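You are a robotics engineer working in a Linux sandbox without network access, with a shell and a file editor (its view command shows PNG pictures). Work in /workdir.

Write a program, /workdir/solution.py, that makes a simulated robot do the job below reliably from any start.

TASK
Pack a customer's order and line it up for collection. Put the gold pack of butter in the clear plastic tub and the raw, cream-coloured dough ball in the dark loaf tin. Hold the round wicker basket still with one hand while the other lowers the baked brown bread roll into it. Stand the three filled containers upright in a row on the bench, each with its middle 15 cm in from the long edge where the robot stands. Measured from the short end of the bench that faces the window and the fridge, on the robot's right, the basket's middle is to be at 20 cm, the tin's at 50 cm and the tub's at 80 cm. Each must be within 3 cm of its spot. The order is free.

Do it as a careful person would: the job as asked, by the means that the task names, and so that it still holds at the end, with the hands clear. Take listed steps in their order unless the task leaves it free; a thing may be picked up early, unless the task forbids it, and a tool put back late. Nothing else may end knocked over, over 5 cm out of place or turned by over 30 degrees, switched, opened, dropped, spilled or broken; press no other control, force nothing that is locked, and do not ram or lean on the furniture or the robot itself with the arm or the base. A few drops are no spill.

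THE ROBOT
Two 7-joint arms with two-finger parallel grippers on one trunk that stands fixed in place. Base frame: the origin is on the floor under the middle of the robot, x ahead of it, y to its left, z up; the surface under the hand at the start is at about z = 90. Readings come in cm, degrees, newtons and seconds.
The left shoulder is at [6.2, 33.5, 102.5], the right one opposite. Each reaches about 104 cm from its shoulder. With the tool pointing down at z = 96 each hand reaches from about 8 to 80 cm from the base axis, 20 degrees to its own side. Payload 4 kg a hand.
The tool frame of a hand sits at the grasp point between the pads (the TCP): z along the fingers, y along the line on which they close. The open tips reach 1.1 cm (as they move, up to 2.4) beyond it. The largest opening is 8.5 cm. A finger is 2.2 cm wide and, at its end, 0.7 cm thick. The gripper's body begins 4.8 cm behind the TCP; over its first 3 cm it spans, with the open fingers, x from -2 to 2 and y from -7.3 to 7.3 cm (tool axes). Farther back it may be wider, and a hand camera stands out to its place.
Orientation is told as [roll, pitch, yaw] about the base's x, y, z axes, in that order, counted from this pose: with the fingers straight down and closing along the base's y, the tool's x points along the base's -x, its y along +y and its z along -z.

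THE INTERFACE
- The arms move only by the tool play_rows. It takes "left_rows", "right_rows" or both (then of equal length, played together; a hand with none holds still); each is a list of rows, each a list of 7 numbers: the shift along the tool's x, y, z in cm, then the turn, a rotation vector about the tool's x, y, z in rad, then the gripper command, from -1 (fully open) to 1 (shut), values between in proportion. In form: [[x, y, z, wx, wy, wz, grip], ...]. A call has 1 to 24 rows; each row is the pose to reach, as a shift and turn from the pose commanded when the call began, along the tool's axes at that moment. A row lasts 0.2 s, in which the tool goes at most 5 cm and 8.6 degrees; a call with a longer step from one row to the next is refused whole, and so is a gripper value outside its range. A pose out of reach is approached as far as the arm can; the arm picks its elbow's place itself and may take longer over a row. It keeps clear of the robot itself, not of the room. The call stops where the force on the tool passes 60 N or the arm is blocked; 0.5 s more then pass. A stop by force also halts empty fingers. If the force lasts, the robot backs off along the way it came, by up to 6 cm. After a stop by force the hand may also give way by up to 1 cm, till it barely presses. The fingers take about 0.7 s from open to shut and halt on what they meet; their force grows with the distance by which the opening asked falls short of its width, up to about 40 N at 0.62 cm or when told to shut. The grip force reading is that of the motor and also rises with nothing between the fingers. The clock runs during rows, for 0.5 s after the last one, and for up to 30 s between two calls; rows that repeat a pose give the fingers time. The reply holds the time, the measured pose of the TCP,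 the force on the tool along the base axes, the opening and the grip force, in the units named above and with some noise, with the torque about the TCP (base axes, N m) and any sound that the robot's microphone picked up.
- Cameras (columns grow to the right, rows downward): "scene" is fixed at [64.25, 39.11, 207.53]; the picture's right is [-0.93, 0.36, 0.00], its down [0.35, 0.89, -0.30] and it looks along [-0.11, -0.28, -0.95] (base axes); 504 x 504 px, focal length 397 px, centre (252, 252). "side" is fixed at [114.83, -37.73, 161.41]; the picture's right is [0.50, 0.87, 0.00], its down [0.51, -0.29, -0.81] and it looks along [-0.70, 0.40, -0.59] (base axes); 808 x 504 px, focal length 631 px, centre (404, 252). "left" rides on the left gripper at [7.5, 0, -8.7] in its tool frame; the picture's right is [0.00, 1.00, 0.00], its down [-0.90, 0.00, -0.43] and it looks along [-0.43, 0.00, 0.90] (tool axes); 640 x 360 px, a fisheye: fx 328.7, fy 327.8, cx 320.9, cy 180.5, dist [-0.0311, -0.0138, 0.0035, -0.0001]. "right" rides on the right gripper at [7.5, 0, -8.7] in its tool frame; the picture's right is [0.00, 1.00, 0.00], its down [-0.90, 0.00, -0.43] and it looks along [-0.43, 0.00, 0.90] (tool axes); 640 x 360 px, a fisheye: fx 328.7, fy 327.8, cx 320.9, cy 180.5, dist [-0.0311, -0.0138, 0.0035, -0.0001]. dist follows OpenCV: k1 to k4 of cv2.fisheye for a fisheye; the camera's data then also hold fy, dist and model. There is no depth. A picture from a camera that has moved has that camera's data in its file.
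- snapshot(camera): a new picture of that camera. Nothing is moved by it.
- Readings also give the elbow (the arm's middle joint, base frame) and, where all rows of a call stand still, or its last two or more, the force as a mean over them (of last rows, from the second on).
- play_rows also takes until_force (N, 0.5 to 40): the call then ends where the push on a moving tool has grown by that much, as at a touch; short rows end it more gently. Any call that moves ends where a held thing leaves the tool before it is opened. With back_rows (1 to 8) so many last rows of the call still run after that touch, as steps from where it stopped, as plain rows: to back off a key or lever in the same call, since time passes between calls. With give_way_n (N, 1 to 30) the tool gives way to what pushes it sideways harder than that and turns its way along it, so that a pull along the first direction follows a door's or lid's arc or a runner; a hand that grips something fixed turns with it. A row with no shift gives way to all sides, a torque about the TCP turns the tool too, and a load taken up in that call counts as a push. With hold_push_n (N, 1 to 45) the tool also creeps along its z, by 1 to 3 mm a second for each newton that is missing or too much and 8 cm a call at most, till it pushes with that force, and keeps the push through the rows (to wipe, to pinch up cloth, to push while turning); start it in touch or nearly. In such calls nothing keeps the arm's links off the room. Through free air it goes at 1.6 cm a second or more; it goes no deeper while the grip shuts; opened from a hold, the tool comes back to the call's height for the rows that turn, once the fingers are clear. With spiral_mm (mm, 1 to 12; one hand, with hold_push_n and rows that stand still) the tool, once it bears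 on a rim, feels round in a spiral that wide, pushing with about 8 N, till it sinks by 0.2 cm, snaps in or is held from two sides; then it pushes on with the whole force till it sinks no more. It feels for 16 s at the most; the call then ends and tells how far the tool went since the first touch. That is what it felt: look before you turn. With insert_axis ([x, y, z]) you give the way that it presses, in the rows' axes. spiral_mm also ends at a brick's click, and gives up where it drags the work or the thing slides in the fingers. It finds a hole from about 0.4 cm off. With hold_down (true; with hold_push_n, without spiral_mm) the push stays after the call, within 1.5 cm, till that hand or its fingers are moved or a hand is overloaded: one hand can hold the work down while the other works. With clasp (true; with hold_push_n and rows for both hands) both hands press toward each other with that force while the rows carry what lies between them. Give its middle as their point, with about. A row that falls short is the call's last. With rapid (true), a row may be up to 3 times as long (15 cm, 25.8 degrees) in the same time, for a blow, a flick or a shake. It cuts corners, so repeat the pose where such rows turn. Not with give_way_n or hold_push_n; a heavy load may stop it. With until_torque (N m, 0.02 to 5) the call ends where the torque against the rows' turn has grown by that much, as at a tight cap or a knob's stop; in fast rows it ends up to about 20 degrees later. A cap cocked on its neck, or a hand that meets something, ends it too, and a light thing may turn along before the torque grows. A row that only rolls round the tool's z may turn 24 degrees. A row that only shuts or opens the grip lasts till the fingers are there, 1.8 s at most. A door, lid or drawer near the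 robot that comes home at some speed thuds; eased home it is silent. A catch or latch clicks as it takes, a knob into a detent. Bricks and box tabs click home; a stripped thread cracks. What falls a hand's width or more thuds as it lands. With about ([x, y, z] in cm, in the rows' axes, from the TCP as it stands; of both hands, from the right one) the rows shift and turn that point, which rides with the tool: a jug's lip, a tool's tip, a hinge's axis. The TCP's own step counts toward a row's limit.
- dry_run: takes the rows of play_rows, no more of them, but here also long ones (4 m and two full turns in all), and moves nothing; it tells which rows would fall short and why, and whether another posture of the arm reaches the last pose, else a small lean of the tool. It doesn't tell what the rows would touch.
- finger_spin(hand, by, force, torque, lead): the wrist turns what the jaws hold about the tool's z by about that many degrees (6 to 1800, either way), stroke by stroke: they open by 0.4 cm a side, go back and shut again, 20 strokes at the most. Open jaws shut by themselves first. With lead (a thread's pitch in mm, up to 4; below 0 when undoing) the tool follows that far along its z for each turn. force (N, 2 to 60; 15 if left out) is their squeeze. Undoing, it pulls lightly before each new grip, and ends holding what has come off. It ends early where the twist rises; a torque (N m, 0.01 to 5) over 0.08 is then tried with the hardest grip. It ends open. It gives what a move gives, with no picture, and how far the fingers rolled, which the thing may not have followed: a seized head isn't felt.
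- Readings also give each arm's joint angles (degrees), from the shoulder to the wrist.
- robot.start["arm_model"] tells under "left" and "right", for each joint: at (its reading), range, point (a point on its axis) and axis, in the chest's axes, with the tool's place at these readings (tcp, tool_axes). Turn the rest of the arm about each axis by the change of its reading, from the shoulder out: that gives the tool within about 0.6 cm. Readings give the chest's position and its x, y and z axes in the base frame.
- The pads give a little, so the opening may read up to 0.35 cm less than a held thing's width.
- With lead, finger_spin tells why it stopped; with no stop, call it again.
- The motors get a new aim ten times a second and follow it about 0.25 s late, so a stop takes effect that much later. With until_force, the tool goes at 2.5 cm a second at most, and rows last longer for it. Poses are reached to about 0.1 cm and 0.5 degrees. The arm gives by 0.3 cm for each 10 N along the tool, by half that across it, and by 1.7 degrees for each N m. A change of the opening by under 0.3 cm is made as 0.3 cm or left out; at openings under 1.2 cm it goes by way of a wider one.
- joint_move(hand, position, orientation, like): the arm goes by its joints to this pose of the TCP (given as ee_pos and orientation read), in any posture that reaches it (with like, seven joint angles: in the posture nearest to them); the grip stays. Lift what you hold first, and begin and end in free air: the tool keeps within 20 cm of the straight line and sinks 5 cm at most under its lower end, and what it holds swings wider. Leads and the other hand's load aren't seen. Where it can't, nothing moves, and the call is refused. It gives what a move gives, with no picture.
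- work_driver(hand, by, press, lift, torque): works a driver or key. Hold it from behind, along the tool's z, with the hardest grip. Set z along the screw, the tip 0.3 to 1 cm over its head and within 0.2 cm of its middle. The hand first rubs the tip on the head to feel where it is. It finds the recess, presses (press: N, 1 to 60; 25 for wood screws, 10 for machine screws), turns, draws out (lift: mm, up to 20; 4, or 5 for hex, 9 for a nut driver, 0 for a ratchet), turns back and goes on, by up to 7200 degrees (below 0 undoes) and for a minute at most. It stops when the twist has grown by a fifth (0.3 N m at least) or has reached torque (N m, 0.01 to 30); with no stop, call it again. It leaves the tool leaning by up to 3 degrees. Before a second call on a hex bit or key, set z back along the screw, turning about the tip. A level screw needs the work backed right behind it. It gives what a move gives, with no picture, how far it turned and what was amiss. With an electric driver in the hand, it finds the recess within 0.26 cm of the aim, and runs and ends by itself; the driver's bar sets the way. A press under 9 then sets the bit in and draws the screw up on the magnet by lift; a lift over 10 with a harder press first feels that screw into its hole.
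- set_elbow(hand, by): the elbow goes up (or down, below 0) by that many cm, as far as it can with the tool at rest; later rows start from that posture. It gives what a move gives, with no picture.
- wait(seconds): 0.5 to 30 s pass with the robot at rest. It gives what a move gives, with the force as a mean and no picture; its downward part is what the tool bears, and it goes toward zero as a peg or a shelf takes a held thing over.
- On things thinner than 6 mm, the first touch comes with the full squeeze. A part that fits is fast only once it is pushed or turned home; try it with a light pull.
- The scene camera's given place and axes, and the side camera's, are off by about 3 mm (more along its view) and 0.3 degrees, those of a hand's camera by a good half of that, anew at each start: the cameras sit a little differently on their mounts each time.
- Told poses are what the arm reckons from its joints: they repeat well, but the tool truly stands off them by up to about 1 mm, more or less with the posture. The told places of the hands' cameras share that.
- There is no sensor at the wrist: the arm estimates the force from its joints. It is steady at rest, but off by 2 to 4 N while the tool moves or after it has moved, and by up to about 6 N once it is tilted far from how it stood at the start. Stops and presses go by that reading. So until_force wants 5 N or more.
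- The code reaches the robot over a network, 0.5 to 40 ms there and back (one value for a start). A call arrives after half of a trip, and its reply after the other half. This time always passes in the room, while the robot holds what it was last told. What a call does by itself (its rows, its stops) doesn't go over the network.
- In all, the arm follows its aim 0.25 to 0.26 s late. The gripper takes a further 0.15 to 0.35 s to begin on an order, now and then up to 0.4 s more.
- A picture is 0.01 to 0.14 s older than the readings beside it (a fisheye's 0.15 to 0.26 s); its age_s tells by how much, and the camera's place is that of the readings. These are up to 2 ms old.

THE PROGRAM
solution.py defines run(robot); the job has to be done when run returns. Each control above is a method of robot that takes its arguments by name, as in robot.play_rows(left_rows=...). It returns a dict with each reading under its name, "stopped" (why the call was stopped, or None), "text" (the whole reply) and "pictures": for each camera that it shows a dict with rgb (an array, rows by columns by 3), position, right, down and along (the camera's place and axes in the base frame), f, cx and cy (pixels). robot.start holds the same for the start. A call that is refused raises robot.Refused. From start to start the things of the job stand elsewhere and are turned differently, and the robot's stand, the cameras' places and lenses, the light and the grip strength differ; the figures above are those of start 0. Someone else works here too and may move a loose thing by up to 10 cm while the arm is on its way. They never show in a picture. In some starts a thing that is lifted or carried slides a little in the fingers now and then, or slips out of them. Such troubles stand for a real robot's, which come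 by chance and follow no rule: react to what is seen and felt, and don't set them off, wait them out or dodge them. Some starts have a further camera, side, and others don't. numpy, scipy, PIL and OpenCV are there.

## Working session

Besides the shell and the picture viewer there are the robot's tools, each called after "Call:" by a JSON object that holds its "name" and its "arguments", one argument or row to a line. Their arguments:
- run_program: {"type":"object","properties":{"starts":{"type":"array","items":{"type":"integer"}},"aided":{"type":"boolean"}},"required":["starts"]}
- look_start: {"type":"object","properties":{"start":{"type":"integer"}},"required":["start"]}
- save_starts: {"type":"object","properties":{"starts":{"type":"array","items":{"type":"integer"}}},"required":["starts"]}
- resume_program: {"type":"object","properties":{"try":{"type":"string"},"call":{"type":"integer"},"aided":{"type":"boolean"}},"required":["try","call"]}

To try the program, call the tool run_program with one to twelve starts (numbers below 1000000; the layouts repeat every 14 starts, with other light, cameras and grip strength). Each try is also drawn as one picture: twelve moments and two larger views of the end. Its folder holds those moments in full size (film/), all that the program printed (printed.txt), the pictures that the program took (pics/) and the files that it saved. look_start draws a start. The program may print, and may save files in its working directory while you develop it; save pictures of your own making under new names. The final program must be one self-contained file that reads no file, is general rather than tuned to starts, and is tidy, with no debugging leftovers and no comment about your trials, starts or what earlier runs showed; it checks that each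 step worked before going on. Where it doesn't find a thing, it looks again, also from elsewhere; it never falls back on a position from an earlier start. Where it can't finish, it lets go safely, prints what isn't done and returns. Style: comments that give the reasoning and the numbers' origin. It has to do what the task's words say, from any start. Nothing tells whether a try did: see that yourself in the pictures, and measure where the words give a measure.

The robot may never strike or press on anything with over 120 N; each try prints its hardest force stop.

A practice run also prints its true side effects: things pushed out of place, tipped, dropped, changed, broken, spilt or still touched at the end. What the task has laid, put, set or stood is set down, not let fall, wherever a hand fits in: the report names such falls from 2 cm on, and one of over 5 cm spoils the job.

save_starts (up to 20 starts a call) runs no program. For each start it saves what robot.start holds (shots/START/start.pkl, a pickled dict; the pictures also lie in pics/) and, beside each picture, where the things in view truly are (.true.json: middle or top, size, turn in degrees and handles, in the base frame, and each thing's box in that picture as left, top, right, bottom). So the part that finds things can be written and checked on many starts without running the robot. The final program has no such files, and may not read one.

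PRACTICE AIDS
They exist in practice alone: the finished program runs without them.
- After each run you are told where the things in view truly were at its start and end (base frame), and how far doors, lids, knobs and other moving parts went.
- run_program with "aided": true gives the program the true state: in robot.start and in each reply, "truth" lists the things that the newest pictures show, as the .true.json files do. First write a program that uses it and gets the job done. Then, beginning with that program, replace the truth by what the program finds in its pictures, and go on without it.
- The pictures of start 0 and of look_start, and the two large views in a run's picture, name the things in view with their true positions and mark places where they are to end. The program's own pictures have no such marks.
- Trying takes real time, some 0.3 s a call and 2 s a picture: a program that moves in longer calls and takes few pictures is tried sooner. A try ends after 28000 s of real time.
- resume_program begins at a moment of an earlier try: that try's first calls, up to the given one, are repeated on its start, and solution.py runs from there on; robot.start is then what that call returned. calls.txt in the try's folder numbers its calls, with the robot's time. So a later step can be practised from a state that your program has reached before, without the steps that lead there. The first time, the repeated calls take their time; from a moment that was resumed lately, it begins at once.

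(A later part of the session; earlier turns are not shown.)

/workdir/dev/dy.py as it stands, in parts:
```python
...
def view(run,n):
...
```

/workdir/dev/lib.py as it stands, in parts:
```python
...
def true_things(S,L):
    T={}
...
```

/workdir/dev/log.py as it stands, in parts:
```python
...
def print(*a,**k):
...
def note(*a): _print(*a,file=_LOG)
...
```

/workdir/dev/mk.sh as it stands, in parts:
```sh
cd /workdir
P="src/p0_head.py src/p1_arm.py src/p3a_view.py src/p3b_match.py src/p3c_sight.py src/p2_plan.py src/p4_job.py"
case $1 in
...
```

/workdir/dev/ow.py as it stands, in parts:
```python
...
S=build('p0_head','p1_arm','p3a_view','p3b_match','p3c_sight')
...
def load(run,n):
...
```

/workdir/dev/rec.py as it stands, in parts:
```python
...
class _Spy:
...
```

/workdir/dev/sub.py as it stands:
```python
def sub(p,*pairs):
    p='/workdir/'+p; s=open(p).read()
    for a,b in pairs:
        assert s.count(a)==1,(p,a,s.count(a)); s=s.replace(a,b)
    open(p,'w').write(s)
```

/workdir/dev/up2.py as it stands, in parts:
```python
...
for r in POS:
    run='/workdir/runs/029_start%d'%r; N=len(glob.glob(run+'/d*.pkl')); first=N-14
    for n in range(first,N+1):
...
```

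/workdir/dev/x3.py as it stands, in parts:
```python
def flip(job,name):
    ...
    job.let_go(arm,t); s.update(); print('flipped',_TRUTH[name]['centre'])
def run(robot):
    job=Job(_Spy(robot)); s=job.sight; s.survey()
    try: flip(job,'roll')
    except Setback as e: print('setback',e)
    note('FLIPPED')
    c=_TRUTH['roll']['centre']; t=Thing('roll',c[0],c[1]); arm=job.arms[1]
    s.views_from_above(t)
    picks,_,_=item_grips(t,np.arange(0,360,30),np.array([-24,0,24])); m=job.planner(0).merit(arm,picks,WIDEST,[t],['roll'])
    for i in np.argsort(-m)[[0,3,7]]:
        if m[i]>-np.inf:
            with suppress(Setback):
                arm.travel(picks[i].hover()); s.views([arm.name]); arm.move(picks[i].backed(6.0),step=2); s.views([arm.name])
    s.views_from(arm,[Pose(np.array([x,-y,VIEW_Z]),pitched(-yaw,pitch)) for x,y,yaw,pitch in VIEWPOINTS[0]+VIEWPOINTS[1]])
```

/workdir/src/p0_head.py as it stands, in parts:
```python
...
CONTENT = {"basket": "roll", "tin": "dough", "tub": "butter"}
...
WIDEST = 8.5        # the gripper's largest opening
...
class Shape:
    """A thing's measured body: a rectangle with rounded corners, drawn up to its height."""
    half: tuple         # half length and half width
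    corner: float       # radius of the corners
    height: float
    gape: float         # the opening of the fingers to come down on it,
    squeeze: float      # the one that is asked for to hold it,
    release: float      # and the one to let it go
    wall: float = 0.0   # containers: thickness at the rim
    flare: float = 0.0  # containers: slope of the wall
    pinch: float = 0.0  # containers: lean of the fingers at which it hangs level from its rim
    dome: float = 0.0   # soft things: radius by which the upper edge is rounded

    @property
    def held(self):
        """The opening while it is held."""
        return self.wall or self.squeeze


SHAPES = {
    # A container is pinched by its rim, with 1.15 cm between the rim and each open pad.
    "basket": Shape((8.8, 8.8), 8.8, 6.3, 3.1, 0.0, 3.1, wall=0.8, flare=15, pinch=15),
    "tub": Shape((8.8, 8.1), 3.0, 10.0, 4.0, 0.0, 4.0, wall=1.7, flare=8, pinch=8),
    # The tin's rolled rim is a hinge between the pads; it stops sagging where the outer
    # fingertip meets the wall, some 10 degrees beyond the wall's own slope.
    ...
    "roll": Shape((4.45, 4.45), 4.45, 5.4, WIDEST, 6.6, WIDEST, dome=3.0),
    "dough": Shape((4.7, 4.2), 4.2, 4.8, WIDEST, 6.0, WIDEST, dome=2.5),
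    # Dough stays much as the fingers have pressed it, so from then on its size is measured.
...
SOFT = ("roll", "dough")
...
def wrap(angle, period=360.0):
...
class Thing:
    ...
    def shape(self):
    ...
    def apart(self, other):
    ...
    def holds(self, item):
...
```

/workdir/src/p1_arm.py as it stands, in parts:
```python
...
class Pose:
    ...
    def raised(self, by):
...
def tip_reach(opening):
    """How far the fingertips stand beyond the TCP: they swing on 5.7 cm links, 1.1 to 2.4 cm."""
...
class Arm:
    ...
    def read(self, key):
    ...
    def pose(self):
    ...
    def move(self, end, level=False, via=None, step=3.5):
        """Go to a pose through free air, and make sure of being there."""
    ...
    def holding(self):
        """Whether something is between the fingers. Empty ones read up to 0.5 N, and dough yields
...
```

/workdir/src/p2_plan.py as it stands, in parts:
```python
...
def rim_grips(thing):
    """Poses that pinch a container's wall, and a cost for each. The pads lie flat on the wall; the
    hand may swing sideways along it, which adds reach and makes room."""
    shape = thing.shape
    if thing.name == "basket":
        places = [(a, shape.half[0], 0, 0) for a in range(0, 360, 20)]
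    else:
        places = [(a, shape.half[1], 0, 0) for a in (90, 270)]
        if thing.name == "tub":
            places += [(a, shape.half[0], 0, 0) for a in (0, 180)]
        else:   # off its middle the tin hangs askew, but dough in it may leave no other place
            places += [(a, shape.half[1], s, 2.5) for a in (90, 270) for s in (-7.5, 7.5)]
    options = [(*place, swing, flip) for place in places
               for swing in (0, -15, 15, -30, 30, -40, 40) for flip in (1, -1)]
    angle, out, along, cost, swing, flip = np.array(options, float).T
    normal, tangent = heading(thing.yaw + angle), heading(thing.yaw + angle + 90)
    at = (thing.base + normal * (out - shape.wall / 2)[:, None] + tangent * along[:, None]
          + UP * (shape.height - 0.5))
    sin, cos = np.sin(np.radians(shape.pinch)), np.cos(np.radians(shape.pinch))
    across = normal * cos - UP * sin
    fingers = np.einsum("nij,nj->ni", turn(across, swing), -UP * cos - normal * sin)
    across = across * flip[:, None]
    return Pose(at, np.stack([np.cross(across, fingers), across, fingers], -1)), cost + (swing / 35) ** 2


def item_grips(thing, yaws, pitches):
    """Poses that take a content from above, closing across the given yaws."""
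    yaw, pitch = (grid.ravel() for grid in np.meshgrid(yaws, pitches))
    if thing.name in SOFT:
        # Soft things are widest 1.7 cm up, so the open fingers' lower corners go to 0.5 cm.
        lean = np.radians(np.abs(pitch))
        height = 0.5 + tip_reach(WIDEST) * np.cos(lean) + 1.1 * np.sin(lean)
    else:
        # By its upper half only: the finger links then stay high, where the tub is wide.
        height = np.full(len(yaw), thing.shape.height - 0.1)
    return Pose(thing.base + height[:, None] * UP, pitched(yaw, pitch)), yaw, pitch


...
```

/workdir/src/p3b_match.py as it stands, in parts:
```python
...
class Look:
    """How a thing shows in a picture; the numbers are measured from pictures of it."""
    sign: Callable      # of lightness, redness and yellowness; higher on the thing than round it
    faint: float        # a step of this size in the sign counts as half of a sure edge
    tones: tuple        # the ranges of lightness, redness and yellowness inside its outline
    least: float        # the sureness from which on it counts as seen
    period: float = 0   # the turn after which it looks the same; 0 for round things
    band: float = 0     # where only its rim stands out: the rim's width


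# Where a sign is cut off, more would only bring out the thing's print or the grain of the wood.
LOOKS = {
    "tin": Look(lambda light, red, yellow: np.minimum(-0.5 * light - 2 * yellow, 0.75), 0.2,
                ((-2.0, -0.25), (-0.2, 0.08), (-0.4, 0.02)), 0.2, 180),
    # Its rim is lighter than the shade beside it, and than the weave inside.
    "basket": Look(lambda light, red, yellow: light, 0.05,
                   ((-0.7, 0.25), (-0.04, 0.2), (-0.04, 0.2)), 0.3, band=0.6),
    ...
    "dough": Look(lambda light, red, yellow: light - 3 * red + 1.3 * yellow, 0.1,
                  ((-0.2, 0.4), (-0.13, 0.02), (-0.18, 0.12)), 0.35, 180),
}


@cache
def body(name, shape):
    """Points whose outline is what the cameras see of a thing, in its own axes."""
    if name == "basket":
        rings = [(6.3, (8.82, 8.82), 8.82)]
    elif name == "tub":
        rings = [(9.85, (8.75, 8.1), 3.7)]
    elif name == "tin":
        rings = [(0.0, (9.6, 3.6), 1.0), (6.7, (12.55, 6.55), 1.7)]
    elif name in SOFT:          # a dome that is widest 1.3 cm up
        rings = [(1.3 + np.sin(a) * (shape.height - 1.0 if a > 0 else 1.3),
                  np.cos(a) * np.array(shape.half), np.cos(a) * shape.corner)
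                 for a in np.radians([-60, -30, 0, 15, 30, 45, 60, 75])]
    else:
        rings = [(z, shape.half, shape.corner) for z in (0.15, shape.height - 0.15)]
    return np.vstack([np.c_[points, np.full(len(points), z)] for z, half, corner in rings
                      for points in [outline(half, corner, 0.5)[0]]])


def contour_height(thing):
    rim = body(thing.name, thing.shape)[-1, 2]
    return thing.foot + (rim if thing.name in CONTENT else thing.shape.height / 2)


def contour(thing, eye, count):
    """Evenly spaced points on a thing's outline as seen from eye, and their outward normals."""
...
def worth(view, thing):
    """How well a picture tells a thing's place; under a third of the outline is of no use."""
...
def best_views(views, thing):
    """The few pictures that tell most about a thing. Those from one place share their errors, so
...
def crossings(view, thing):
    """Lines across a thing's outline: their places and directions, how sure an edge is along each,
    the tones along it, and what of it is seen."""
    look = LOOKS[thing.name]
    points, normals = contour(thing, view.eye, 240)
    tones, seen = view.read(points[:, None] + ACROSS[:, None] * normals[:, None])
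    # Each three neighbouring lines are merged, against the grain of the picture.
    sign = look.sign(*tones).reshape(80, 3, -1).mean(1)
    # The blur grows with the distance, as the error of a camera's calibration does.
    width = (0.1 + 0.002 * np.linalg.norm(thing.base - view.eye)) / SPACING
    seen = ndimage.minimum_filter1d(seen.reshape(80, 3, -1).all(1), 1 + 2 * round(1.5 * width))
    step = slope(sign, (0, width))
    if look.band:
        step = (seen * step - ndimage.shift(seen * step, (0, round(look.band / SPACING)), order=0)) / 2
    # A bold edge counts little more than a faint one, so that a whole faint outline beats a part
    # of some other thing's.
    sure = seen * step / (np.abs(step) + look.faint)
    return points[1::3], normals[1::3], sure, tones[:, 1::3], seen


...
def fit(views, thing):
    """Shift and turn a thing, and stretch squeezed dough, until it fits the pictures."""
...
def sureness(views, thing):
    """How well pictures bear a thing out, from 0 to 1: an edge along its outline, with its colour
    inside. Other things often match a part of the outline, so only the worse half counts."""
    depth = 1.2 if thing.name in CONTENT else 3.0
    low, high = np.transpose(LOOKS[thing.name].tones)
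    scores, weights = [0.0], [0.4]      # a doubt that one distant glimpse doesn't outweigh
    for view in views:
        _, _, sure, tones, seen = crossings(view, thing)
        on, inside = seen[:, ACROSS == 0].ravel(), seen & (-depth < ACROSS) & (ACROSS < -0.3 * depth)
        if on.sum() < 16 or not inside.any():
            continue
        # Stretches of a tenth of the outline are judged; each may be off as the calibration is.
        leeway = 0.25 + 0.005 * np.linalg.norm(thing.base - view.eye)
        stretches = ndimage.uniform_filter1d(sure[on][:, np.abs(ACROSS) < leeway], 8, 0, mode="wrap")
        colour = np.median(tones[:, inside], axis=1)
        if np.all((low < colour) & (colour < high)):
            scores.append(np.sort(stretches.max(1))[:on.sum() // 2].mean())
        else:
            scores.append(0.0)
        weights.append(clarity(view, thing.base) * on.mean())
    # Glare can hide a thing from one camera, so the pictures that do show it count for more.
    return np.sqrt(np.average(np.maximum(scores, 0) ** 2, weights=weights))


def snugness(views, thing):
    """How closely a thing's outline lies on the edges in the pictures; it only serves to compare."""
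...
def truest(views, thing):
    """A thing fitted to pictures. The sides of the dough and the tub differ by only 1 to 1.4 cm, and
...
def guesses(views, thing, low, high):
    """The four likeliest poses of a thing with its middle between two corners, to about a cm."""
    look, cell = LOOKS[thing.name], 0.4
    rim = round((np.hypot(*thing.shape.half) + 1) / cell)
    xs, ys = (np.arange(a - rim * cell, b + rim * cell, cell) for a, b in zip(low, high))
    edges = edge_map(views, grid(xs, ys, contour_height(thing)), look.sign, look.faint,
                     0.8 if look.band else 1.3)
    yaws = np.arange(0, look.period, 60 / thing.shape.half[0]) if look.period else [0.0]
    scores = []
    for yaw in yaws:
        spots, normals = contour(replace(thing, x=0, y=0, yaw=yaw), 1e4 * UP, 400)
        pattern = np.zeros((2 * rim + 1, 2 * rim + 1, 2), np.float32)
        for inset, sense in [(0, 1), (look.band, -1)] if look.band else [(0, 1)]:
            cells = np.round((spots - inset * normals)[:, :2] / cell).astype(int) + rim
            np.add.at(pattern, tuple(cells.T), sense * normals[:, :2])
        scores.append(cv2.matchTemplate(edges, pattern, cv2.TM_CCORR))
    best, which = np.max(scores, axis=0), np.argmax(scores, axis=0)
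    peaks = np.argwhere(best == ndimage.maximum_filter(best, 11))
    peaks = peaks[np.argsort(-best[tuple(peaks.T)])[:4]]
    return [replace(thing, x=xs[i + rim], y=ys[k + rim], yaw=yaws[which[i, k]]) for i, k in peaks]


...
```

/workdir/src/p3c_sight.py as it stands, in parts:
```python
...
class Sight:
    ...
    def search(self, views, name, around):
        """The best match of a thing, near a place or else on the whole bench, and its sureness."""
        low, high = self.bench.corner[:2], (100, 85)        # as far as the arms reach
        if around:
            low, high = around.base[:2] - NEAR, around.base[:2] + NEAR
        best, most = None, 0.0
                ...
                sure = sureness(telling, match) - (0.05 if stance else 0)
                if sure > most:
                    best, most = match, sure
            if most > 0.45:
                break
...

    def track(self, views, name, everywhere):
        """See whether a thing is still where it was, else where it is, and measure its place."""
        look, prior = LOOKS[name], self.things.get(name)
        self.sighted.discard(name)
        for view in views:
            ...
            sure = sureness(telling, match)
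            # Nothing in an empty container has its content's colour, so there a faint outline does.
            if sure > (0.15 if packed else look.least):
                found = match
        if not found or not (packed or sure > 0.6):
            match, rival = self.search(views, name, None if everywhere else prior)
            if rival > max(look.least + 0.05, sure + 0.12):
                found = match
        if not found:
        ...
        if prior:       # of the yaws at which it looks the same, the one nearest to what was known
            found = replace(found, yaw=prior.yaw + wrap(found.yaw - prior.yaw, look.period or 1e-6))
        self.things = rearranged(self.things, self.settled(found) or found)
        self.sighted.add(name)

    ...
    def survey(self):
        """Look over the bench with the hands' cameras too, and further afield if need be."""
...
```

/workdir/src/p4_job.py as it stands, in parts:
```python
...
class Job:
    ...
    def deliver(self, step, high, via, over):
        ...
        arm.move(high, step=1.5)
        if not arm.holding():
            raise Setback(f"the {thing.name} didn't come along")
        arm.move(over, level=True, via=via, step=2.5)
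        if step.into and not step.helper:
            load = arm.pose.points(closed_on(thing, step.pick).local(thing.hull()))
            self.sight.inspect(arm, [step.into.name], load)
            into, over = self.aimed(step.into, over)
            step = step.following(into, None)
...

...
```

```bash
cd /workdir; cp -r src tmp/src_c; python3 - <<'E'
exec(open('dev/sub.py').read())
sub('src/p0_head.py',
('''    dome: float = 0.0   # soft things: radius by which the upper edge is rounded
''','''    dome: float = 0.0   # soft things: radius by which the upper edge is rounded
    belly: float = 1.3  # soft things: the height at which they are widest
'''),
('''    "dough": Shape((4.7, 4.2)''','''    "roll upside down": Shape((4.45, 4.45), 4.45, 5.2, WIDEST, 6.6, WIDEST, dome=1.3, belly=3.8),
    "dough": Shape((4.7, 4.2)'''))
sub('src/p3b_match.py',
('''((-0.2, 0.4), (-0.13, 0.02), (-0.18, 0.12)), 0.35, 180),
}
''','''((-0.2, 0.4), (-0.13, 0.02), (-0.18, 0.12)), 0.35, 180),
}
# The roll's underside is hardly browned: only a little yellower and lighter than the shade round it.
UNDERSIDE = Look(lambda light, red, yellow: np.minimum(yellow, 0.45) - red + 0.3 * light, 0.06,
                 ((-0.4, 0.3), (-0.02, 0.22), (0.08, 0.42)), 0.4)


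def look_of(thing):
    return UNDERSIDE if thing.stance == " upside down" else LOOKS[thing.name]
'''),
('''    elif name in SOFT:          # a dome that is widest 1.3 cm up
        rings = [(1.3 + np.sin(a) * (shape.height - 1.0 if a > 0 else 1.3),
''','''    elif name in SOFT:          # rounded above and below its belly
        rings = [(shape.belly + np.sin(a) * (shape.height + 0.3 - shape.belly if a > 0 else shape.belly),
'''),
('''    return thing.foot + (rim if thing.name in CONTENT else thing.shape.height / 2)''',
'''    return thing.foot + (rim if thing.name in CONTENT else max(thing.shape.height / 2, thing.shape.belly))'''),
('''    look = LOOKS[thing.name]
    points, normals = contour(thing, view.eye, 240)''','''    look = look_of(thing)
    points, normals = contour(thing, view.eye, 240)'''),
('np.transpose(LOOKS[thing.name].tones)','np.transpose(look_of(thing).tones)'),
('look, cell = LOOKS[thing.name], 0.4','look, cell = look_of(thing), 0.4'))
E
cd dev; export OMP_NUM_THREADS=1 OPENBLAS_NUM_THREADS=1; cat > up3.py <<'E'
from ow import *
POS={20:(38.1,-36.3),22:(35.0,-19.9),23:(37.7,-28.2),24:(35.5,-27.5),25:(30.6,-21.8),27:(35.6,-41.3)}
D={}
for r in POS:
    run='/workdir/runs/029_start%d'%r; N=len(glob.glob(run+'/d*.pkl')); D[r]=[load(run,n)[1] for n in range(N-14,N+1)]
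base=S.SHAPES['roll upside down']
for rad in (4.3,4.45,4.6):
  for belly,h in ((2.8,4.8),(3.3,4.8),(3.8,5.2),(4.3,5.4)):
    S.SHAPES['roll upside down']=replace(base,half=(rad,rad),corner=rad,belly=belly,height=h)
    sn=[];E=[];SU=[]
    for r in POS:
        t=S.Thing('roll',*POS[r],stance=' upside down'); V=[v for v in D[r] if S.worth(v,t)>0]
        m=S.fit(V,t); sn.append(S.snugness(V,m)/sum(S.worth(v,m) for v in V)/80)
        for v in V:
            k=S.fit([v],t); SU.append(S.sureness([v],k))
            if np.linalg.norm(v.eye-t.base)<50: E.append(k.apart(t))
    print(rad,belly,h,'snug %.3f'%np.mean(sn),'err %.2f max %.2f'%(np.mean(E),np.max(E)),'sure',np.percentile(SU,[0,10,50,90]))
E
python3 up3.py
```

```text
4.3 2.8 4.8 snug 0.419 err 0.36 max 1.16 sure [0.01 0.09 0.49 0.59]
4.3 3.3 4.8 snug 0.498 err 0.26 max 0.88 sure [0.04 0.23 0.52 0.62]
4.3 3.8 5.2 snug 0.572 err 0.19 max 0.52 sure [0.11 0.37 0.56 0.63]
4.3 4.3 5.4 snug 0.600 err 0.24 max 0.60 sure [0.35 0.43 0.57 0.64]
4.45 2.8 4.8 snug 0.497 err 0.35 max 1.31 sure [0.02 0.26 0.52 0.62]
4.45 3.3 4.8 snug 0.575 err 0.23 max 0.96 sure [0.05 0.35 0.56 0.63]
4.45 3.8 5.2 snug 0.614 err 0.15 max 0.41 sure [0.25 0.43 0.57 0.63]
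4.45 4.3 5.4 snug 0.582 err 0.17 max 0.40 sure [0.09 0.41 0.57 0.63]
4.6 2.8 4.8 snug 0.516 err 0.38 max 1.40 sure [0.04 0.37 0.57 0.63]
4.6 3.3 4.8 snug 0.562 err 0.27 max 0.93 sure [0.09 0.4  0.56 0.63]
4.6 3.8 5.2 snug 0.553 err 0.20 max 0.71 sure [0.17 0.41 0.56 0.63]
4.6 4.3 5.4 snug 0.479 err 0.23 max 0.62 sure [0.02 0.3  0.52 0.6 ]
```

```bash
cd /workdir; for d in runs/*; do n=$(ls $d/d*.pkl 2>/dev/null | wc -l); [ $n -gt 0 ] && echo -n "$(basename $d):$n "; done; echo; grep -n "roll" runs/028_start16/log.txt | cut -c1-170 | tail -30
```

```text
002_start0:1 009_start1:38 010_start12:38 010_start13:38 010_start2:38 010_start7:42 010_start8:38 010_start9:38 011_start10:50 011_start11:50 011_start14:56 011_start22:50 011_start23:50 011_start3:48 011_start35:54 011_start4:50 011_start47:50 011_start5:55 011_start59:54 011_start6:144 012_start60:98 012_start61:88 012_start62:88 015_start14:98 015_start3:88 015_start5:98 015_start59:88 015_start6:116 015_start60:88 016_start63:124 016_start64:96 016_start65:120 016_start66:88 016_start67:88 016_start68:98 016_start69:100 016_start70:98 016_start71:88 016_start72:96 016_start73:88 016_start74:104 017_start63:125 017_start65:105 017_start68:98 017_start69:109 017_start71:106 017_start74:98 017_start75:97 017_start76:117 017_start77:108 017_start78:98 017_start79:97 017_start80:106 019_start63:107 019_start69:98 019_start73:99 019_start77:117 021_start86:150 025_start105:116 025_start124:97 025_start126:98 026_start115:54 027_start126:66 028_start14:128 028_start15:142 028_start16:222 028_start17:171 028_start18:146 028_start19:160 029_start20:32 029_start22:33 029_start23:32 029_start24:32 029_start25:32 029_start27:32 
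106:    roll ok 45.7 -34.2 y0 d0.1 sure 0.52 ['030ri', '025ri', '031sc', '023si'] err -0.2 -0.2 z92.3 0.3s
113:    roll ok 45.7 -34.2 y0 d0.0 sure 0.54 ['032ri', '030ri', '025ri', '031sc', '023si'] err -0.2 -0.2 z92.3 0.3s
120:forced drop of roll at 0.8
139:    roll UNSEEN 45.7 -34.2 y0 d0.0 sure 0.00 [] err -18.3 -3.4 z93.7 0.2s
156:    roll UNSEEN 45.7 -34.2 y0 d0.0 sure 0.00 [] err -18.3 -3.4 z93.7 0.7s
163:    roll UNSEEN 45.7 -34.2 y0 d0.0 sure 0.00 [] err -18.3 -3.4 z93.7 0.3s
184:    roll UNSEEN 45.7 -34.2 y0 d0.0 sure 0.00 [] err -18.3 -3.4 z93.7 0.9s
191:    roll UNSEEN 45.7 -34.2 y0 d0.0 sure 0.00 [] err -18.3 -3.4 z93.7 0.3s
221:    roll NONE
251:    roll NONE
287:    roll NONE
306:    roll NONE
323:    roll NONE
330:    roll NONE
351:    roll NONE
358:    roll NONE
390:    roll NONE
407:    roll NONE
420:    roll NONE
441:    roll NONE
448:    roll NONE
486:    roll NONE
523:    roll NONE
553:    roll NONE
570:    roll NONE
581:    roll NONE
602:    roll NONE
613:    roll NONE
615:Not done: the roll is not in the basket.
616:Not done: the roll is not to be seen.
```

```bash
cd /workdir/dev; export OMP_NUM_THREADS=1 OPENBLAS_NUM_THREADS=1; cat > up4.py <<'E'
from ow import *
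import re
def groups(run):
    return [[int(x[:3]) for x in eval(l.split('look')[1])] for l in open(run+'/log.txt') if l.startswith('  look')]
for r in sys.argv[1:]:
    run='/workdir/runs/'+r; out=[]
    for g in groups(run):
        L=[load(run,n) for n in g]; V=[l[1] for l in L]; d,_,T=L[0]
        if 'basket' not in T: continue
        tr=true_things(S,d['truth']).get('roll') or T.get('roll')
        if tr is None: continue
        res=[]
        cands=S.guesses(V,S.Thing('roll',0,0,stance=' upside down'),(15,-58),(100,85))
        cands.append(S.Thing('roll',T['basket'].x,T['basket'].y,stance=' upside down'))
        for c in cands:
            c=replace(c,foot=90+.7*any(o.holds(c) for o in T.values())); tv=S.best_views(V,c); m=S.truest(tv,c); res.append((S.sureness(tv,m),m))
        on=max([s for s,m in res if m.apart(tr)<2.5],default=0); s,m=max([x for x in res if x[1].apart(tr)>=2.5],key=lambda x:x[0])
        what=min(T.values(),key=lambda t:t.apart(m))
        out.append('%d%s %.2f/%.2f%s'%(g[0],'*'*(len(g)>2),on,s,'(%s %.0f)'%(what.name,what.apart(m)) if s>.3 else ''))
    print(r,' | '.join(out),flush=True)
E
(python3 up4.py 028_start16 028_start14 017_start75 017_start77 017_start79 019_start63 > ../tmp/u1.txt 2>&1 &) ; python3 up4.py 028_start19 028_start15 017_start76 017_start78 017_start80 019_start69 > ../tmp/u2.txt 2>&1; sleep 20; cat ../tmp/u1.txt ../tmp/u2.txt
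```

```text
028_start16 9 0.00/0.10 | 10* 0.00/0.00 | 14 0.00/0.00 | 16 0.00/0.19 | 18 0.00/0.07 | 20 0.00/0.21 | 22* 0.00/0.04 | 26 0.00/0.00 | 28 0.00/0.18 | 30 0.00/0.13 | 32 0.00/0.00 | 34* 0.64/0.00 | 38 0.41/0.33(butter 1) | 39 0.00/0.12 | 40 0.56/0.33(butter 2) | 41 0.63/0.10 | 42* 0.65/0.00 | 46* 0.65/0.00 | 50 0.53/0.08 | 51 0.00/0.16 | 52 0.68/0.14 | 53 0.67/0.14 | 54* 0.65/0.07 | 58* 0.64/0.00 | 62 0.69/0.07 | 64 0.59/0.00 | 66 0.69/0.00 | 68* 0.63/0.00 | 72 0.44/0.20 | 74 0.00/0.20 | 76 0.69/0.00 | 78* 0.64/0.00 | 82 0.68/0.00 | 84 0.64/0.00 | 86 0.65/0.21 | 88* 0.63/0.00 | 92 0.68/0.00 | 94 0.64/0.21 | 96* 0.64/0.00 | 100 0.40/0.34(butter 1) | 101 0.00/0.15 | 102 0.59/0.35(butter 2) | 103 0.69/0.17 | 104* 0.63/0.00 | 108* 0.65/0.00 | 112 0.45/0.16 | 113 0.00/0.19 | 114 0.00/0.00 | 115 0.66/0.14 | 116* 0.64/0.00 | 120* 0.65/0.00 | 124 0.67/0.21 | 126 0.64/0.21 | 128 0.64/0.22 | 130* 0.65/0.00 | 134 0.41/0.36(butter 1) | 135 0.00/0.15 | 136 0.57/0.35(butter 2) | 137 0.68/0.17 | 138* 0.65/0.00 | 142 0.00/0.11 | 143* 0.65/0.00 | 147 0.40/0.18 | 148 0.00/0.17 | 149 0.00/0.00 | 150 0.65/0.17 | 151* 0.64/0.00 | 155* 0.65/0.00 | 159 0.68/0.00 | 161 0.63/0.00 | 163 0.64/0.22 | 165 0.68/0.26 | 167 0.69/0.00 | 169* 0.63/0.00 | 173 0.65/0.00 | 175 0.66/0.00 | 177 0.64/0.00 | 179 0.64/0.00 | 181 0.65/0.00 | 183* 0.64/0.00 | 187 0.64/0.00 | 189 0.63/0.00 | 191 0.63/0.06 | 193* 0.64/0.11 | 197 0.41/0.13 | 198 0.00/0.09 | 199 0.61/0.26 | 200 0.68/0.16 | 201* 0.64/0.12 | 205 0.00/0.07 | 206* 0.64/0.10 | 210 0.37/0.19 | 211 0.00/0.14 | 212 0.00/0.15 | 213 0.64/0.16 | 214* 0.64/0.13 | 218 0.00/0.00 | 219* 0.64/0.07
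028_start14 9 0.00/0.15 | 10 0.00/0.10 | 11* 0.00/0.19 | 15 0.00/0.19 | 17 0.00/0.22 | 19 0.00/0.28 | 21 0.00/0.31(basket 1) | 23* 0.00/0.23 | 27 0.00/0.18 | 29 0.00/0.22 | 31 0.00/0.31(basket 1) | 33 0.00/0.33(basket 1) | 35 0.25/0.14 | 37* 0.27/0.16 | 41 0.28/0.00 | 43 0.31/0.00 | 45* 0.27/0.16 | 49 0.31/0.00 | 51 0.26/0.00 | 53 0.24/0.17 | 55* 0.36/0.15 | 59 0.26/0.14 | 61 0.26/0.00 | 63 0.29/0.19 | 65* 0.37/0.12 | 69 0.19/0.00 | 71 0.19/0.00 | 73 0.29/0.20 | 75* 0.37/0.16 | 79 0.00/0.20 | 81 0.00/0.14 | 83 0.00/0.21 | 85 0.27/0.20 | 87 0.00/0.17 | 89* 0.35/0.17 | 93 0.21/0.15 | 95 0.21/0.25 | 97 0.24/0.19 | 99* 0.34/0.16 | 103 0.17/0.24 | 105 0.31/0.20 | 107 0.25/0.09 | 109 0.32/0.25 | 111 0.20/0.25 | 113* 0.36/0.12 | 117 0.05/0.12 | 118 0.00/0.14 | 119 0.45/0.27 | 120 0.55/0.20 | 121* 0.38/0.14 | 125* 0.40/0.18
017_start75 9 0.00/0.11 | 10* 0.00/0.00 | 14 0.00/0.25 | 16 0.00/0.27 | 18 0.00/0.20 | 20 0.00/0.16 | 22 0.00/0.20 | 24* 0.38/0.00 | 28 0.17/0.11 | 30 0.13/0.21 | 32 0.10/0.16 | 34* 0.27/0.22 | 38 0.35/0.21 | 40 0.34/0.21 | 42 0.37/0.25 | 44* 0.23/0.21 | 48 0.32/0.20 | 50 0.33/0.06 | 52 0.37/0.21 | 54* 0.25/0.23 | 58 0.34/0.20 | 60 0.33/0.20 | 62 0.27/0.18 | 64 0.28/0.21 | 66 0.35/0.20 | 68* 0.21/0.00 | 72 0.30/0.19 | 74 0.34/0.22 | 76 0.37/0.21 | 78 0.35/0.20 | 80 0.26/0.21 | 82* 0.23/0.30(tub 0) | 86 0.09/0.12 | 87 0.00/0.29 | 88 0.44/0.16 | 89 0.50/0.15 | 90* 0.26/0.26 | 94* 0.25/0.22
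017_start77 9 0.00/0.11 | 10* 0.00/0.20 | 14 0.00/0.00 | 16 0.00/0.00 | 18 0.00/0.22 | 20* 0.00/0.18 | 24 0.00/0.21 | 26 0.00/0.22 | 28 0.00/0.20 | 30 0.00/0.22 | 32 0.31/0.00 | 34* 0.31/0.03 | 38 0.13/0.00 | 40 0.11/0.00 | 42 0.33/0.00 | 44* 0.29/0.02 | 48 0.21/0.26 | 50 0.16/0.24 | 52 0.15/0.21 | 54 0.20/0.24 | 56 0.13/0.28 | 58* 0.30/0.19 | 62 0.21/0.24 | 64 0.16/0.25 | 66 0.03/0.22 | 68* 0.31/0.20 | 72 0.14/0.27 | 74 0.19/0.23 | 76 0.21/0.21 | 78* 0.32/0.19 | 82 0.14/0.24 | 84 0.25/0.22 | 86 0.24/0.25 | 88 0.18/0.23 | 90 0.17/0.22 | 92* 0.31/0.10 | 96 0.13/0.18 | 97 0.00/0.14 | 98 0.43/0.18 | 99 0.51/0.17 | 100* 0.30/0.17 | 104 0.23/0.17 | 105* 0.28/0.12
017_start79 9 0.00/0.12 | 10* 0.00/0.28 | 14 0.00/0.19 | 16 0.00/0.27 | 18 0.00/0.27 | 20 0.00/0.25 | 22 0.14/0.07 | 24* 0.37/0.15 | 28 0.41/0.00 | 30 0.26/0.00 | 32 0.13/0.21 | 34* 0.42/0.15 | 38 0.04/0.02 | 40 0.00/0.00 | 42 0.40/0.00 | 44* 0.40/0.15 | 48 0.32/0.22 | 50 0.33/0.19 | 52 0.22/0.17 | 54* 0.39/0.20 | 58 0.28/0.19 | 60 0.26/0.21 | 62 0.00/0.17 | 64 0.26/0.21 | 66 0.35/0.18 | 68* 0.40/0.17 | 72 0.28/0.25 | 74 0.27/0.19 | 76 0.30/0.24 | 78 0.24/0.24 | 80 0.36/0.22 | 82* 0.41/0.00 | 86 0.06/0.14 | 87 0.00/0.08 | 88 0.42/0.20 | 89 0.52/0.15 | 90* 0.42/0.00 | 94* 0.38/0.00
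019_start63 9 0.00/0.12 | 10* 0.00/0.31(basket 1) | 14 0.00/0.23 | 16 0.00/0.23 | 18 0.00/0.22 | 20* 0.00/0.25 | 24 0.00/0.19 | 26 0.00/0.21 | 28 0.00/0.23 | 30 0.00/0.23 | 32 0.23/0.20 | 34* 0.13/0.22 | 38 0.16/0.21 | 40 0.00/0.23 | 42 0.00/0.20 | 44* 0.20/0.21 | 48 0.00/0.23 | 50 0.31/0.22 | 52 0.26/0.25 | 54 0.24/0.23 | 56 0.00/0.21 | 58* 0.20/0.21 | 62 0.22/0.25 | 64 0.22/0.25 | 66 0.27/0.23 | 68* 0.17/0.21 | 72 0.30/0.21 | 74 0.26/0.23 | 76 0.16/0.25 | 78* 0.16/0.24 | 82 0.24/0.23 | 84 0.26/0.23 | 86 0.23/0.24 | 88 0.19/0.23 | 90 0.27/0.25 | 92* 0.19/0.28 | 96 0.00/0.13 | 97 0.00/0.14 | 98 0.23/0.15 | 99 0.39/0.15 | 100* 0.17/0.31(butter 1) | 104* 0.17/0.32(butter 1)
028_start19 9 0.00/0.10 | 10* 0.00/0.14 | 14 0.00/0.21 | 16 0.00/0.26 | 18 0.00/0.28 | 20 0.00/0.29 | 22* 0.57/0.00 | 26 0.20/0.16 | 27 0.00/0.10 | 28 0.40/0.15 | 29 0.56/0.13 | 30* 0.56/0.00 | 34* 0.56/0.15 | 38 0.26/0.12 | 39 0.00/0.17 | 40 0.00/0.28 | 41 0.60/0.27 | 42* 0.57/0.15 | 46 0.00/0.00 | 47* 0.57/0.00 | 51 0.00/0.32(basket 1) | 53 0.00/0.30(basket 1) | 55 0.00/0.16 | 57* 0.56/0.00 | 61 0.00/0.33(basket 1) | 63 0.52/0.24 | 65 0.53/0.00 | 67* 0.58/0.00 | 71 0.00/0.33(basket 1) | 73 0.50/0.32(basket 3) | 75 0.52/0.22 | 77 0.00/0.33(basket 1) | 79 0.00/0.34(basket 2) | 81* 0.57/0.14 | 85 0.54/0.34(basket 1) | 87 0.53/0.31(basket 1) | 89 0.54/0.34(basket 1) | 91* 0.58/0.26 | 95 0.53/0.33(basket 1) | 97 0.53/0.33(basket 1) | 99 0.52/0.32(basket 1) | 101* 0.57/0.28 | 105 0.52/0.31(basket 1) | 107 0.53/0.33(basket 1) | 109 0.53/0.32(basket 2) | 111 0.53/0.32(basket 1) | 113 0.52/0.33(basket 1) | 115* 0.58/0.15 | 119 0.54/0.26 | 121 0.53/0.26 | 123* 0.56/0.14 | 127 0.56/0.27 | 129 0.50/0.26 | 131 0.52/0.22 | 133* 0.47/0.24 | 137 0.00/0.13 | 138 0.00/0.36(butter 1) | 139 0.14/0.22 | 140 0.61/0.28 | 141*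 0.46/0.22 | 145* 0.47/0.11 | 149 0.00/0.12 | 150 0.00/0.14 | 151 0.00/0.21 | 152 0.00/0.28 | 153* 0.46/0.20 | 157* 0.46/0.23
028_start15 9 0.00/0.12 | 10* 0.00/0.29 | 14 0.00/0.31(basket 2) | 16 0.00/0.26 | 18 0.00/0.32(basket 1) | 20 0.00/0.32(basket 1) | 22* 0.00/0.27 | 26 0.00/0.32(basket 2) | 28 0.00/0.22 | 30 0.00/0.32(basket 0) | 32 0.00/0.33(basket 1) | 34* 0.00/0.29 | 38 0.00/0.16 | 39 0.00/0.00 | 40 0.00/0.21 | 41 0.00/0.27 | 42* 0.00/0.28 | 46* 0.00/0.26 | 50 0.00/0.31(basket 2) | 52 0.00/0.21 | 54 0.00/0.31(basket 1) | 56 0.00/0.34(basket 1) | 58 0.26/0.09 | 60* 0.35/0.24 | 64 0.36/0.18 | 66 0.29/0.15 | 68 0.34/0.00 | 70* 0.42/0.25 | 74 0.27/0.18 | 76 0.00/0.13 | 78 0.37/0.17 | 80* 0.41/0.26 | 84 0.39/0.25 | 86 0.44/0.00 | 88 0.40/0.00 | 90* 0.43/0.24 | 94 0.00/0.14 | 95 0.00/0.00 | 96 0.42/0.20 | 97 0.51/0.15 | 98* 0.42/0.25 | 102 0.00/0.10 | 103* 0.41/0.24 | 107 0.38/0.25 | 109 0.39/0.25 | 111 0.42/0.24 | 113* 0.42/0.24 | 117 0.42/0.25 | 119 0.43/0.24 | 121 0.41/0.29 | 123 0.41/0.24 | 125 0.40/0.28 | 127* 0.43/0.24 | 131 0.13/0.00 | 132 0.00/0.08 | 133 0.43/0.21 | 134 0.44/0.18 | 135* 0.40/0.26 | 139* 0.41/0.27
017_start76 9 0.00/0.10 | 10* 0.00/0.22 | 14 0.00/0.29 | 16 0.00/0.30(roll 10) | 18* 0.00/0.27 | 22 0.00/0.33(roll 10) | 24 0.00/0.31(roll 10) | 26 0.00/0.29 | 28 0.00/0.35(basket 1) | 30 0.24/0.00 | 32* 0.32/0.07 | 36 0.36/0.22 | 38 0.18/0.17 | 40 0.12/0.21 | 42* 0.22/0.12 | 46 0.26/0.18 | 48 0.00/0.18 | 50 0.31/0.00 | 52* 0.29/0.10 | 56 0.37/0.29 | 58 0.40/0.22 | 60 0.37/0.22 | 62* 0.24/0.06 | 66 0.34/0.24 | 68 0.32/0.23 | 70 0.31/0.23 | 72 0.30/0.25 | 74 0.33/0.27 | 76* 0.25/0.07 | 80 0.42/0.00 | 82 0.35/0.24 | 84 0.34/0.26 | 86 0.23/0.24 | 88 0.37/0.00 | 90* 0.23/0.20 | 94 0.27/0.24 | 96 0.33/0.21 | 98 0.34/0.25 | 100* 0.22/0.00 | 104 0.09/0.12 |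 105 0.00/0.10 | 106 0.00/0.13 | 107 0.00/0.18 | 108* 0.28/0.18 | 112 0.00/0.00 | 113 0.46/0.15 | 114* 0.27/0.00
017_start78 9 0.00/0.14 | 10* 0.00/0.33(butter 1) | 14 0.00/0.37(butter 1) | 16 0.00/0.38(butter 1) | 18 0.00/0.38(butter 1) | 20 0.00/0.39(butter 1) | 22 0.08/0.38(butter 1) | 24* 0.21/0.36(butter 1) | 28 0.42/0.39(butter 1) | 30 0.27/0.36(butter 1) | 32 0.42/0.37(butter 1) | 34* 0.43/0.35(butter 1) | 38 0.28/0.40(butter 1) | 40 0.21/0.38(butter 1) | 42 0.23/0.38(butter 1) | 44* 0.41/0.34(butter 1) | 48 0.24/0.23 | 50 0.30/0.30(butter 2) | 52 0.23/0.28 | 54* 0.42/0.15 | 58 0.00/0.18 | 60 0.00/0.25 | 62 0.00/0.23 | 64 0.00/0.22 | 66 0.00/0.21 | 68* 0.42/0.19 | 72 0.26/0.21 | 74 0.25/0.20 | 76 0.24/0.23 | 78 0.27/0.21 | 80 0.29/0.21 | 82* 0.42/0.25 | 86 0.00/0.11 | 87 0.00/0.14 | 88 0.49/0.17 | 89 0.57/0.17 | 90* 0.43/0.24 | 94 0.41/0.13 | 95* 0.44/0.26
017_start80 9 0.00/0.09 | 10* 0.00/0.29 | 14 0.00/0.21 | 16 0.00/0.22 | 18* 0.00/0.24 | 22 0.00/0.19 | 24 0.00/0.25 | 26 0.00/0.27 | 28 0.00/0.32(basket 1) | 30 0.00/0.20 | 32* 0.25/0.15 | 36 0.28/0.00 | 38 0.18/0.00 | 40 0.26/0.18 | 42* 0.07/0.17 | 46 0.00/0.24 | 48 0.00/0.25 | 50 0.00/0.16 | 52* 0.34/0.16 | 56 0.21/0.24 | 58 0.23/0.22 | 60 0.00/0.25 | 62 0.23/0.24 | 64 0.23/0.24 | 66* 0.04/0.21 | 70 0.16/0.18 | 72 0.25/0.22 | 74 0.16/0.30(roll 19) | 76 0.20/0.25 | 78 0.21/0.28 | 80* 0.11/0.24 | 84 0.27/0.20 | 86 0.29/0.22 | 88 0.20/0.25 | 90* 0.04/0.20 | 94 0.00/0.11 | 95 0.00/0.13 | 96 0.48/0.19 | 97 0.00/0.21 | 98* 0.08/0.17 | 102 0.00/0.16 | 103* 0.05/0.20
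019_start69 9 0.00/0.11 | 10* 0.00/0.14 | 14 0.00/0.23 | 16 0.00/0.19 | 18 0.00/0.19 | 20 0.00/0.23 | 22 0.42/0.11 | 24* 0.22/0.10 | 28 0.00/0.16 | 30 0.00/0.18 | 32 0.00/0.16 | 34* 0.29/0.15 | 38 0.31/0.00 | 40 0.35/0.21 | 42 0.31/0.00 | 44* 0.32/0.17 | 48 0.41/0.16 | 50 0.29/0.21 | 52 0.23/0.20 | 54 0.00/0.28 | 56 0.45/0.00 | 58* 0.31/0.15 | 62 0.23/0.21 | 64 0.26/0.21 | 66 0.27/0.20 | 68 0.30/0.20 | 70 0.23/0.20 | 72* 0.30/0.16 | 76 0.24/0.18 | 78 0.26/0.20 | 80 0.28/0.20 | 82* 0.31/0.04 | 86 0.07/0.13 | 87 0.00/0.10 | 88 0.38/0.14 | 89 0.51/0.17 | 90* 0.32/0.09 | 94 0.00/0.00 | 95* 0.31/0.05
```

```bash
cd /workdir; python3 - <<'E'
exec(open('dev/sub.py').read())
sub('src/p3b_match.py',
('''    band: float = 0     # where only its rim stands out: the rim's width
''','''    band: float = 0     # where only its rim stands out: the rim's width
    packed: float = 0.15    # less will do in a container, where nothing else has its colour
'''),
('''# The roll's underside is hardly browned: only a little yellower and lighter than the shade round it.
''','''# The roll's underside is hardly browned, and much like the bench and the basket's floor: it is only
# a little yellower and lighter than the shade round it.
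'''),
('''(0.08, 0.42)), 0.4)''','''(0.08, 0.42)), 0.38, packed=0.38)'''),
('''    rim = body(thing.name, thing.shape)[-1, 2]
    return thing.foot + (rim if thing.name in CONTENT else max(thing.shape.height / 2, thing.shape.belly))''',
'''    shape = thing.shape
    rim = body(thing.name, shape)[-1, 2]
    return thing.foot + (rim if thing.name in CONTENT else max(shape.height / 2, shape.belly))'''))
sub('src/p3c_sight.py',
('''                if sure > most:
''','''                if sure > max(most, look_of(match).least + 0.05):
'''),
('''        look, prior = LOOKS[name], self.things.get(name)
''','''        prior = self.things.get(name)
'''),
('''            # Nothing in an empty container has its content's colour, so there a faint outline does.
            if sure > (0.15 if packed else look.least):
''','''            if sure > (look_of(prior).packed if packed else look_of(prior).least):
'''),
('''            if rival > max(look.least + 0.05, sure + 0.12):
''','''            if rival > sure + 0.12:
'''),
('''            found = replace(found, yaw=prior.yaw + wrap(found.yaw - prior.yaw, look.period or 1e-6))
''','''            turned = wrap(found.yaw - prior.yaw, LOOKS[name].period or 1e-6)
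            found = replace(found, yaw=prior.yaw + turned)
'''))
sub('src/p2_plan.py',
('''        # Soft things are widest 1.7 cm up, so the open fingers' lower corners go to 0.5 cm.
        lean = np.radians(np.abs(pitch))
        height = 0.5 + tip_reach(WIDEST) * np.cos(lean) + 1.1 * np.sin(lean)
''','''        # The open fingers' lower corners go 0.8 cm under its belly, lest it is squeezed out downward.
        lean = np.radians(np.abs(pitch))
        height = thing.shape.belly - 0.8 + tip_reach(WIDEST) * np.cos(lean) + 1.1 * np.sin(lean)
'''))
sub('src/p4_job.py',
('''        with suppress(Setback):
            if arm.holding():
                arm.move(arm.pose.raised(max(0, high.at[2] - arm.pose.at[2])), step=1.5)
                ahead, back = (np.linalg.norm(arm.pose.at - end.at) for end in (step.place, high))
                arm.move(high, level=True, via=via if ahead < back else None, step=2.5)
''','''        if not arm.holding():
            return
        with suppress(Setback):
            arm.move(arm.pose.raised(max(0, high.at[2] - arm.pose.at[2])), step=1.5)
            ahead, back = (np.linalg.norm(arm.pose.at - end.at) for end in (step.place, high))
            arm.move(high, level=True, via=via if ahead < back else None, step=2.5)
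'''))
sub('src/p0_head.py',
('''    "roll upside down": Shape((4.45, 4.45), 4.45, 5.2, WIDEST, 6.6, WIDEST, dome=1.3, belly=3.8),
''','''    "roll upside down": Shape((4.45, 4.45), 4.45, 5.2, WIDEST, 6.6, WIDEST, dome=1.3, belly=3.8),
'''))
E
awk 'length>105' src/*.py; cat dev/x2.py
cat > dev/x4.py <<'E'
exec_flip=None
E
python3 - <<'E'
s=open('/workdir/dev/x3.py').read()
s=s[:s.index('def run(robot):')]+'''def run(robot):
    job=Job(_Spy(robot)); s=job.sight; s.survey()
    try: flip(job,'roll')
    except Setback as e: print('setback',e)
    note('FLIPPED'); job.run()
'''
open('/workdir/dev/x4.py','w').write(s)
E
sh dev/mk.sh dev dev/x4.py
```

```text
_deliver=Job.deliver; _DROPS={}; _R=[None]
def _d(s,step,high,via,over):
    n=step.thing.name; rng=_R[0]
    if _DROPS.get(n,0)>0:
        _DROPS[n]-=1; arm=step.arm; u=rng.uniform(-0.4,0.9)
        if u<0: arm.move(arm.pose.raised((high.at[2]-arm.pose.at[2])*(1+u)),step=1.5)
        else:
            arm.move(high,step=1.5); path=arm.between(high,over,True,via,2.5); arm.follow(path[:max(1,int(u*len(path)))])
        a=arm.asked; print('forced drop of',n,'at %.1f'%u)
        arm.asked=min(WIDEST,arm.read('opening')+(2.3 if n in SOFT else 1.5)); k=rng.choice([-1,1])
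        arm.play([[0,k*0.9*i,0,k*0.1*i*(n not in CONTENT),0,0] for i in (0,1,2,3,2,1,0,0)]); arm.grip(a)
        raise Setback('forced')
    return _deliver(s,step,high,via,over)
Job.deliver=_d
def run(robot):
    _R[0]=rng=np.random.default_rng(int(robot.start['pictures']['scene']['rgb'].sum()))
    _DROPS.update(dough=int(rng.choice([1,1,2])),roll=int(rng.choice([1,1,2])),butter=int(rng.random()<.5),**{n:int(rng.random()<.3) for n in CONTENT})
    Job(_Spy(robot)).run()
1645 solution.py
```

Call:
{"name": "run_program", "arguments": {
  "starts": [20,22,23,27],
  "aided": true
}}

```text
start 20: the program ran to its end; ended at 598 s after 389 calls; force stops 0; side effects: none; picture: runs/030_start20/film.png
truly, at the start (base frame, cm): butter pack middle [43.1, 29.0, 92.0], turned 138.0 degrees; dough tub middle [67.0, 22.0, 95.0], turned 180.0 degrees; bench top top [96.0, 48.0, 90.0], turned 180.0 degrees; dough ball middle [78.2, -12.9, 92.1]; loaf tin middle [56.0, -7.5, 93.5], turned 180.0 degrees; proving basket middle [64.6, -39.0, 93.2], turned 74.0 degrees; bread roll middle [37.1, -41.1, 92.3]
truly, at the end (base frame, cm): butter pack middle [44.7, 23.3, 92.4], turned 91.0 degrees; dough tub middle [44.8, 23.5, 95.0], turned 180.0 degrees; bench top top [96.0, 48.0, 90.0], turned 180.0 degrees; dough ball middle [44.8, -6.6, 92.7]; loaf tin middle [44.9, -6.6, 93.5], turned 180.0 degrees; proving basket middle [45.5, -36.4, 93.2], turned 86.0 degrees; bread roll middle [45.0, -37.3, 93.5]; bowl scraper middle [50.0, 44.7, 90.2], turned 180.0 degrees
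flip merit 7.446310166027682
flipped [38.1, -36.4, 92.9]
Trying anew: the roll is not to be seen where it was.
Trying anew: the roll is not to be seen where it was.

start 22: the program ran to its end; ended at 561 s after 344 calls; force stops 0; side effects: none; picture: runs/030_start22/film.png
truly, at the start (base frame, cm): butter pack middle [64.1, 34.6, 92.0], turned 179.0 degrees; dough tub middle [62.0, 22.0, 95.0], turned 180.0 degrees; bench top top [91.0, 48.0, 90.0], turned 180.0 degrees; dough ball middle [73.2, -12.9, 92.1]; loaf tin middle [44.7, 0.8, 93.5], turned 180.0 degrees; proving basket middle [55.2, -18.0, 93.2], turned -165.0 degrees; bread roll middle [37.0, -24.6, 92.3]; bowl scraper middle [45.0, 44.7, 90.2], turned 180.0 degrees; ramekin middle [58.0, 69.0, 92.3], turned 180.0 degrees; kitchen scale tare button middle [53.9, 84.5, 91.9], slid to -0.0 (shut 0.0, open 0.2)
truly, at the end (base frame, cm): butter pack middle [39.5, 24.2, 92.4], turned 86.0 degrees; dough tub middle [39.5, 24.3, 95.0], turned -180.0 degrees; bench top top [91.0, 48.0, 90.0], turned 180.0 degrees; dough ball middle [39.5, -5.4, 92.7]; loaf tin middle [39.6, -5.5, 93.5], turned 180.0 degrees; proving basket middle [39.8, -35.1, 93.2], turned -156.0 degrees; bread roll middle [40.1, -36.2, 93.5]; bowl scraper middle [45.0, 44.7, 90.2], turned 180.0 degrees
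truly, parts that move: kitchen scale tare button slides from 0 (shut) to 2 (open) mm: -0 at the start, -0 to -0 on the way, -0 at the end
flip merit 7.446310166027682
flipped [34.7, -20.2, 92.9]
Trying anew: the roll is not to be seen where it was.

start 23: the program ran to its end; ended at 566 s after 378 calls; force stops 0; side effects: none; picture: runs/030_start23/film.png
truly, at the start (base frame, cm): butter pack middle [63.5, 41.4, 92.0], turned 144.0 degrees; dough tub middle [67.2, 23.1, 95.0], turned -99.0 degrees; bench top top [96.0, 43.0, 90.0], turned 180.0 degrees; dough ball middle [78.2, -17.9, 92.1]; loaf tin middle [56.8, -7.2, 93.5], turned 180.0 degrees; proving basket middle [61.1, -28.1, 93.2], turned 90.0 degrees; bread roll middle [40.3, -32.3, 92.3]; bowl scraper middle [50.0, 39.7, 90.2], turned 180.0 degrees; ramekin middle [63.0, 64.0, 92.3], turned 180.0 degrees; kitchen scale tare button middle [58.9, 79.5, 91.9], slid to -0.0 (shut 0.0, open 0.2)
truly, at the end (base frame, cm): butter pack middle [45.2, 18.2, 92.4], turned 178.0 degrees; dough tub middle [45.1, 18.4, 95.0], turned -90.0 degrees; bench top top [96.0, 43.0, 90.0], turned 180.0 degrees; dough ball middle [45.4, -11.8, 92.7]; loaf tin middle [45.1, -12.0, 93.5], turned -180.0 degrees; proving basket middle [45.4, -42.1, 93.2], turned 95.0 degrees; bread roll middle [45.7, -40.8, 93.5]; bowl scraper middle [50.0, 39.7, 90.2], turned 180.0 degrees
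truly, parts that move: kitchen scale tare button slides from 0 (shut) to 2 (open) mm: -0 at the start, -0 to -0 on the way, -0 at the end
flip merit 7.5693282211154465
flipped [37.9, -28.2, 92.9]
Trying anew: the roll is not to be seen where it was.
Trying anew: the roll is not to be seen where it was.

start 27: the program ran to its end; ended at 452 s after 314 calls; force stops 0; side effects: none; picture: runs/030_start27/film.png
truly, at the start (base frame, cm): butter pack middle [51.9, 28.0, 92.0], turned 113.0 degrees; dough tub middle [67.0, 22.0, 95.0], turned 180.0 degrees; bench top top [96.0, 48.0, 90.0], turned 180.0 degrees; dough ball middle [78.2, -12.9, 92.1]; loaf tin middle [57.1, -17.8, 93.5], turned 180.0 degrees; proving basket middle [60.0, -37.7, 93.2], turned 88.0 degrees; bread roll middle [38.4, -37.3, 92.3]
truly, at the end (base frame, cm): butter pack middle [44.4, 24.1, 92.4], turned 90.0 degrees; dough tub middle [44.5, 24.1, 95.0], turned 180.0 degrees; bench top top [96.0, 48.0, 90.0], turned 180.0 degrees; dough ball middle [44.6, -5.9, 92.7]; loaf tin middle [44.9, -5.9, 93.5], turned 180.0 degrees; proving basket middle [44.6, -35.8, 93.2], turned 93.0 degrees; bread roll middle [44.8, -35.2, 93.5]; bowl scraper middle [50.0, 44.7, 90.2], turned 180.0 degrees
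flip merit 7.621406440740894
flipped [35.5, -41.2, 92.9]
Trying anew: there is no room to take the dough as planned.
```

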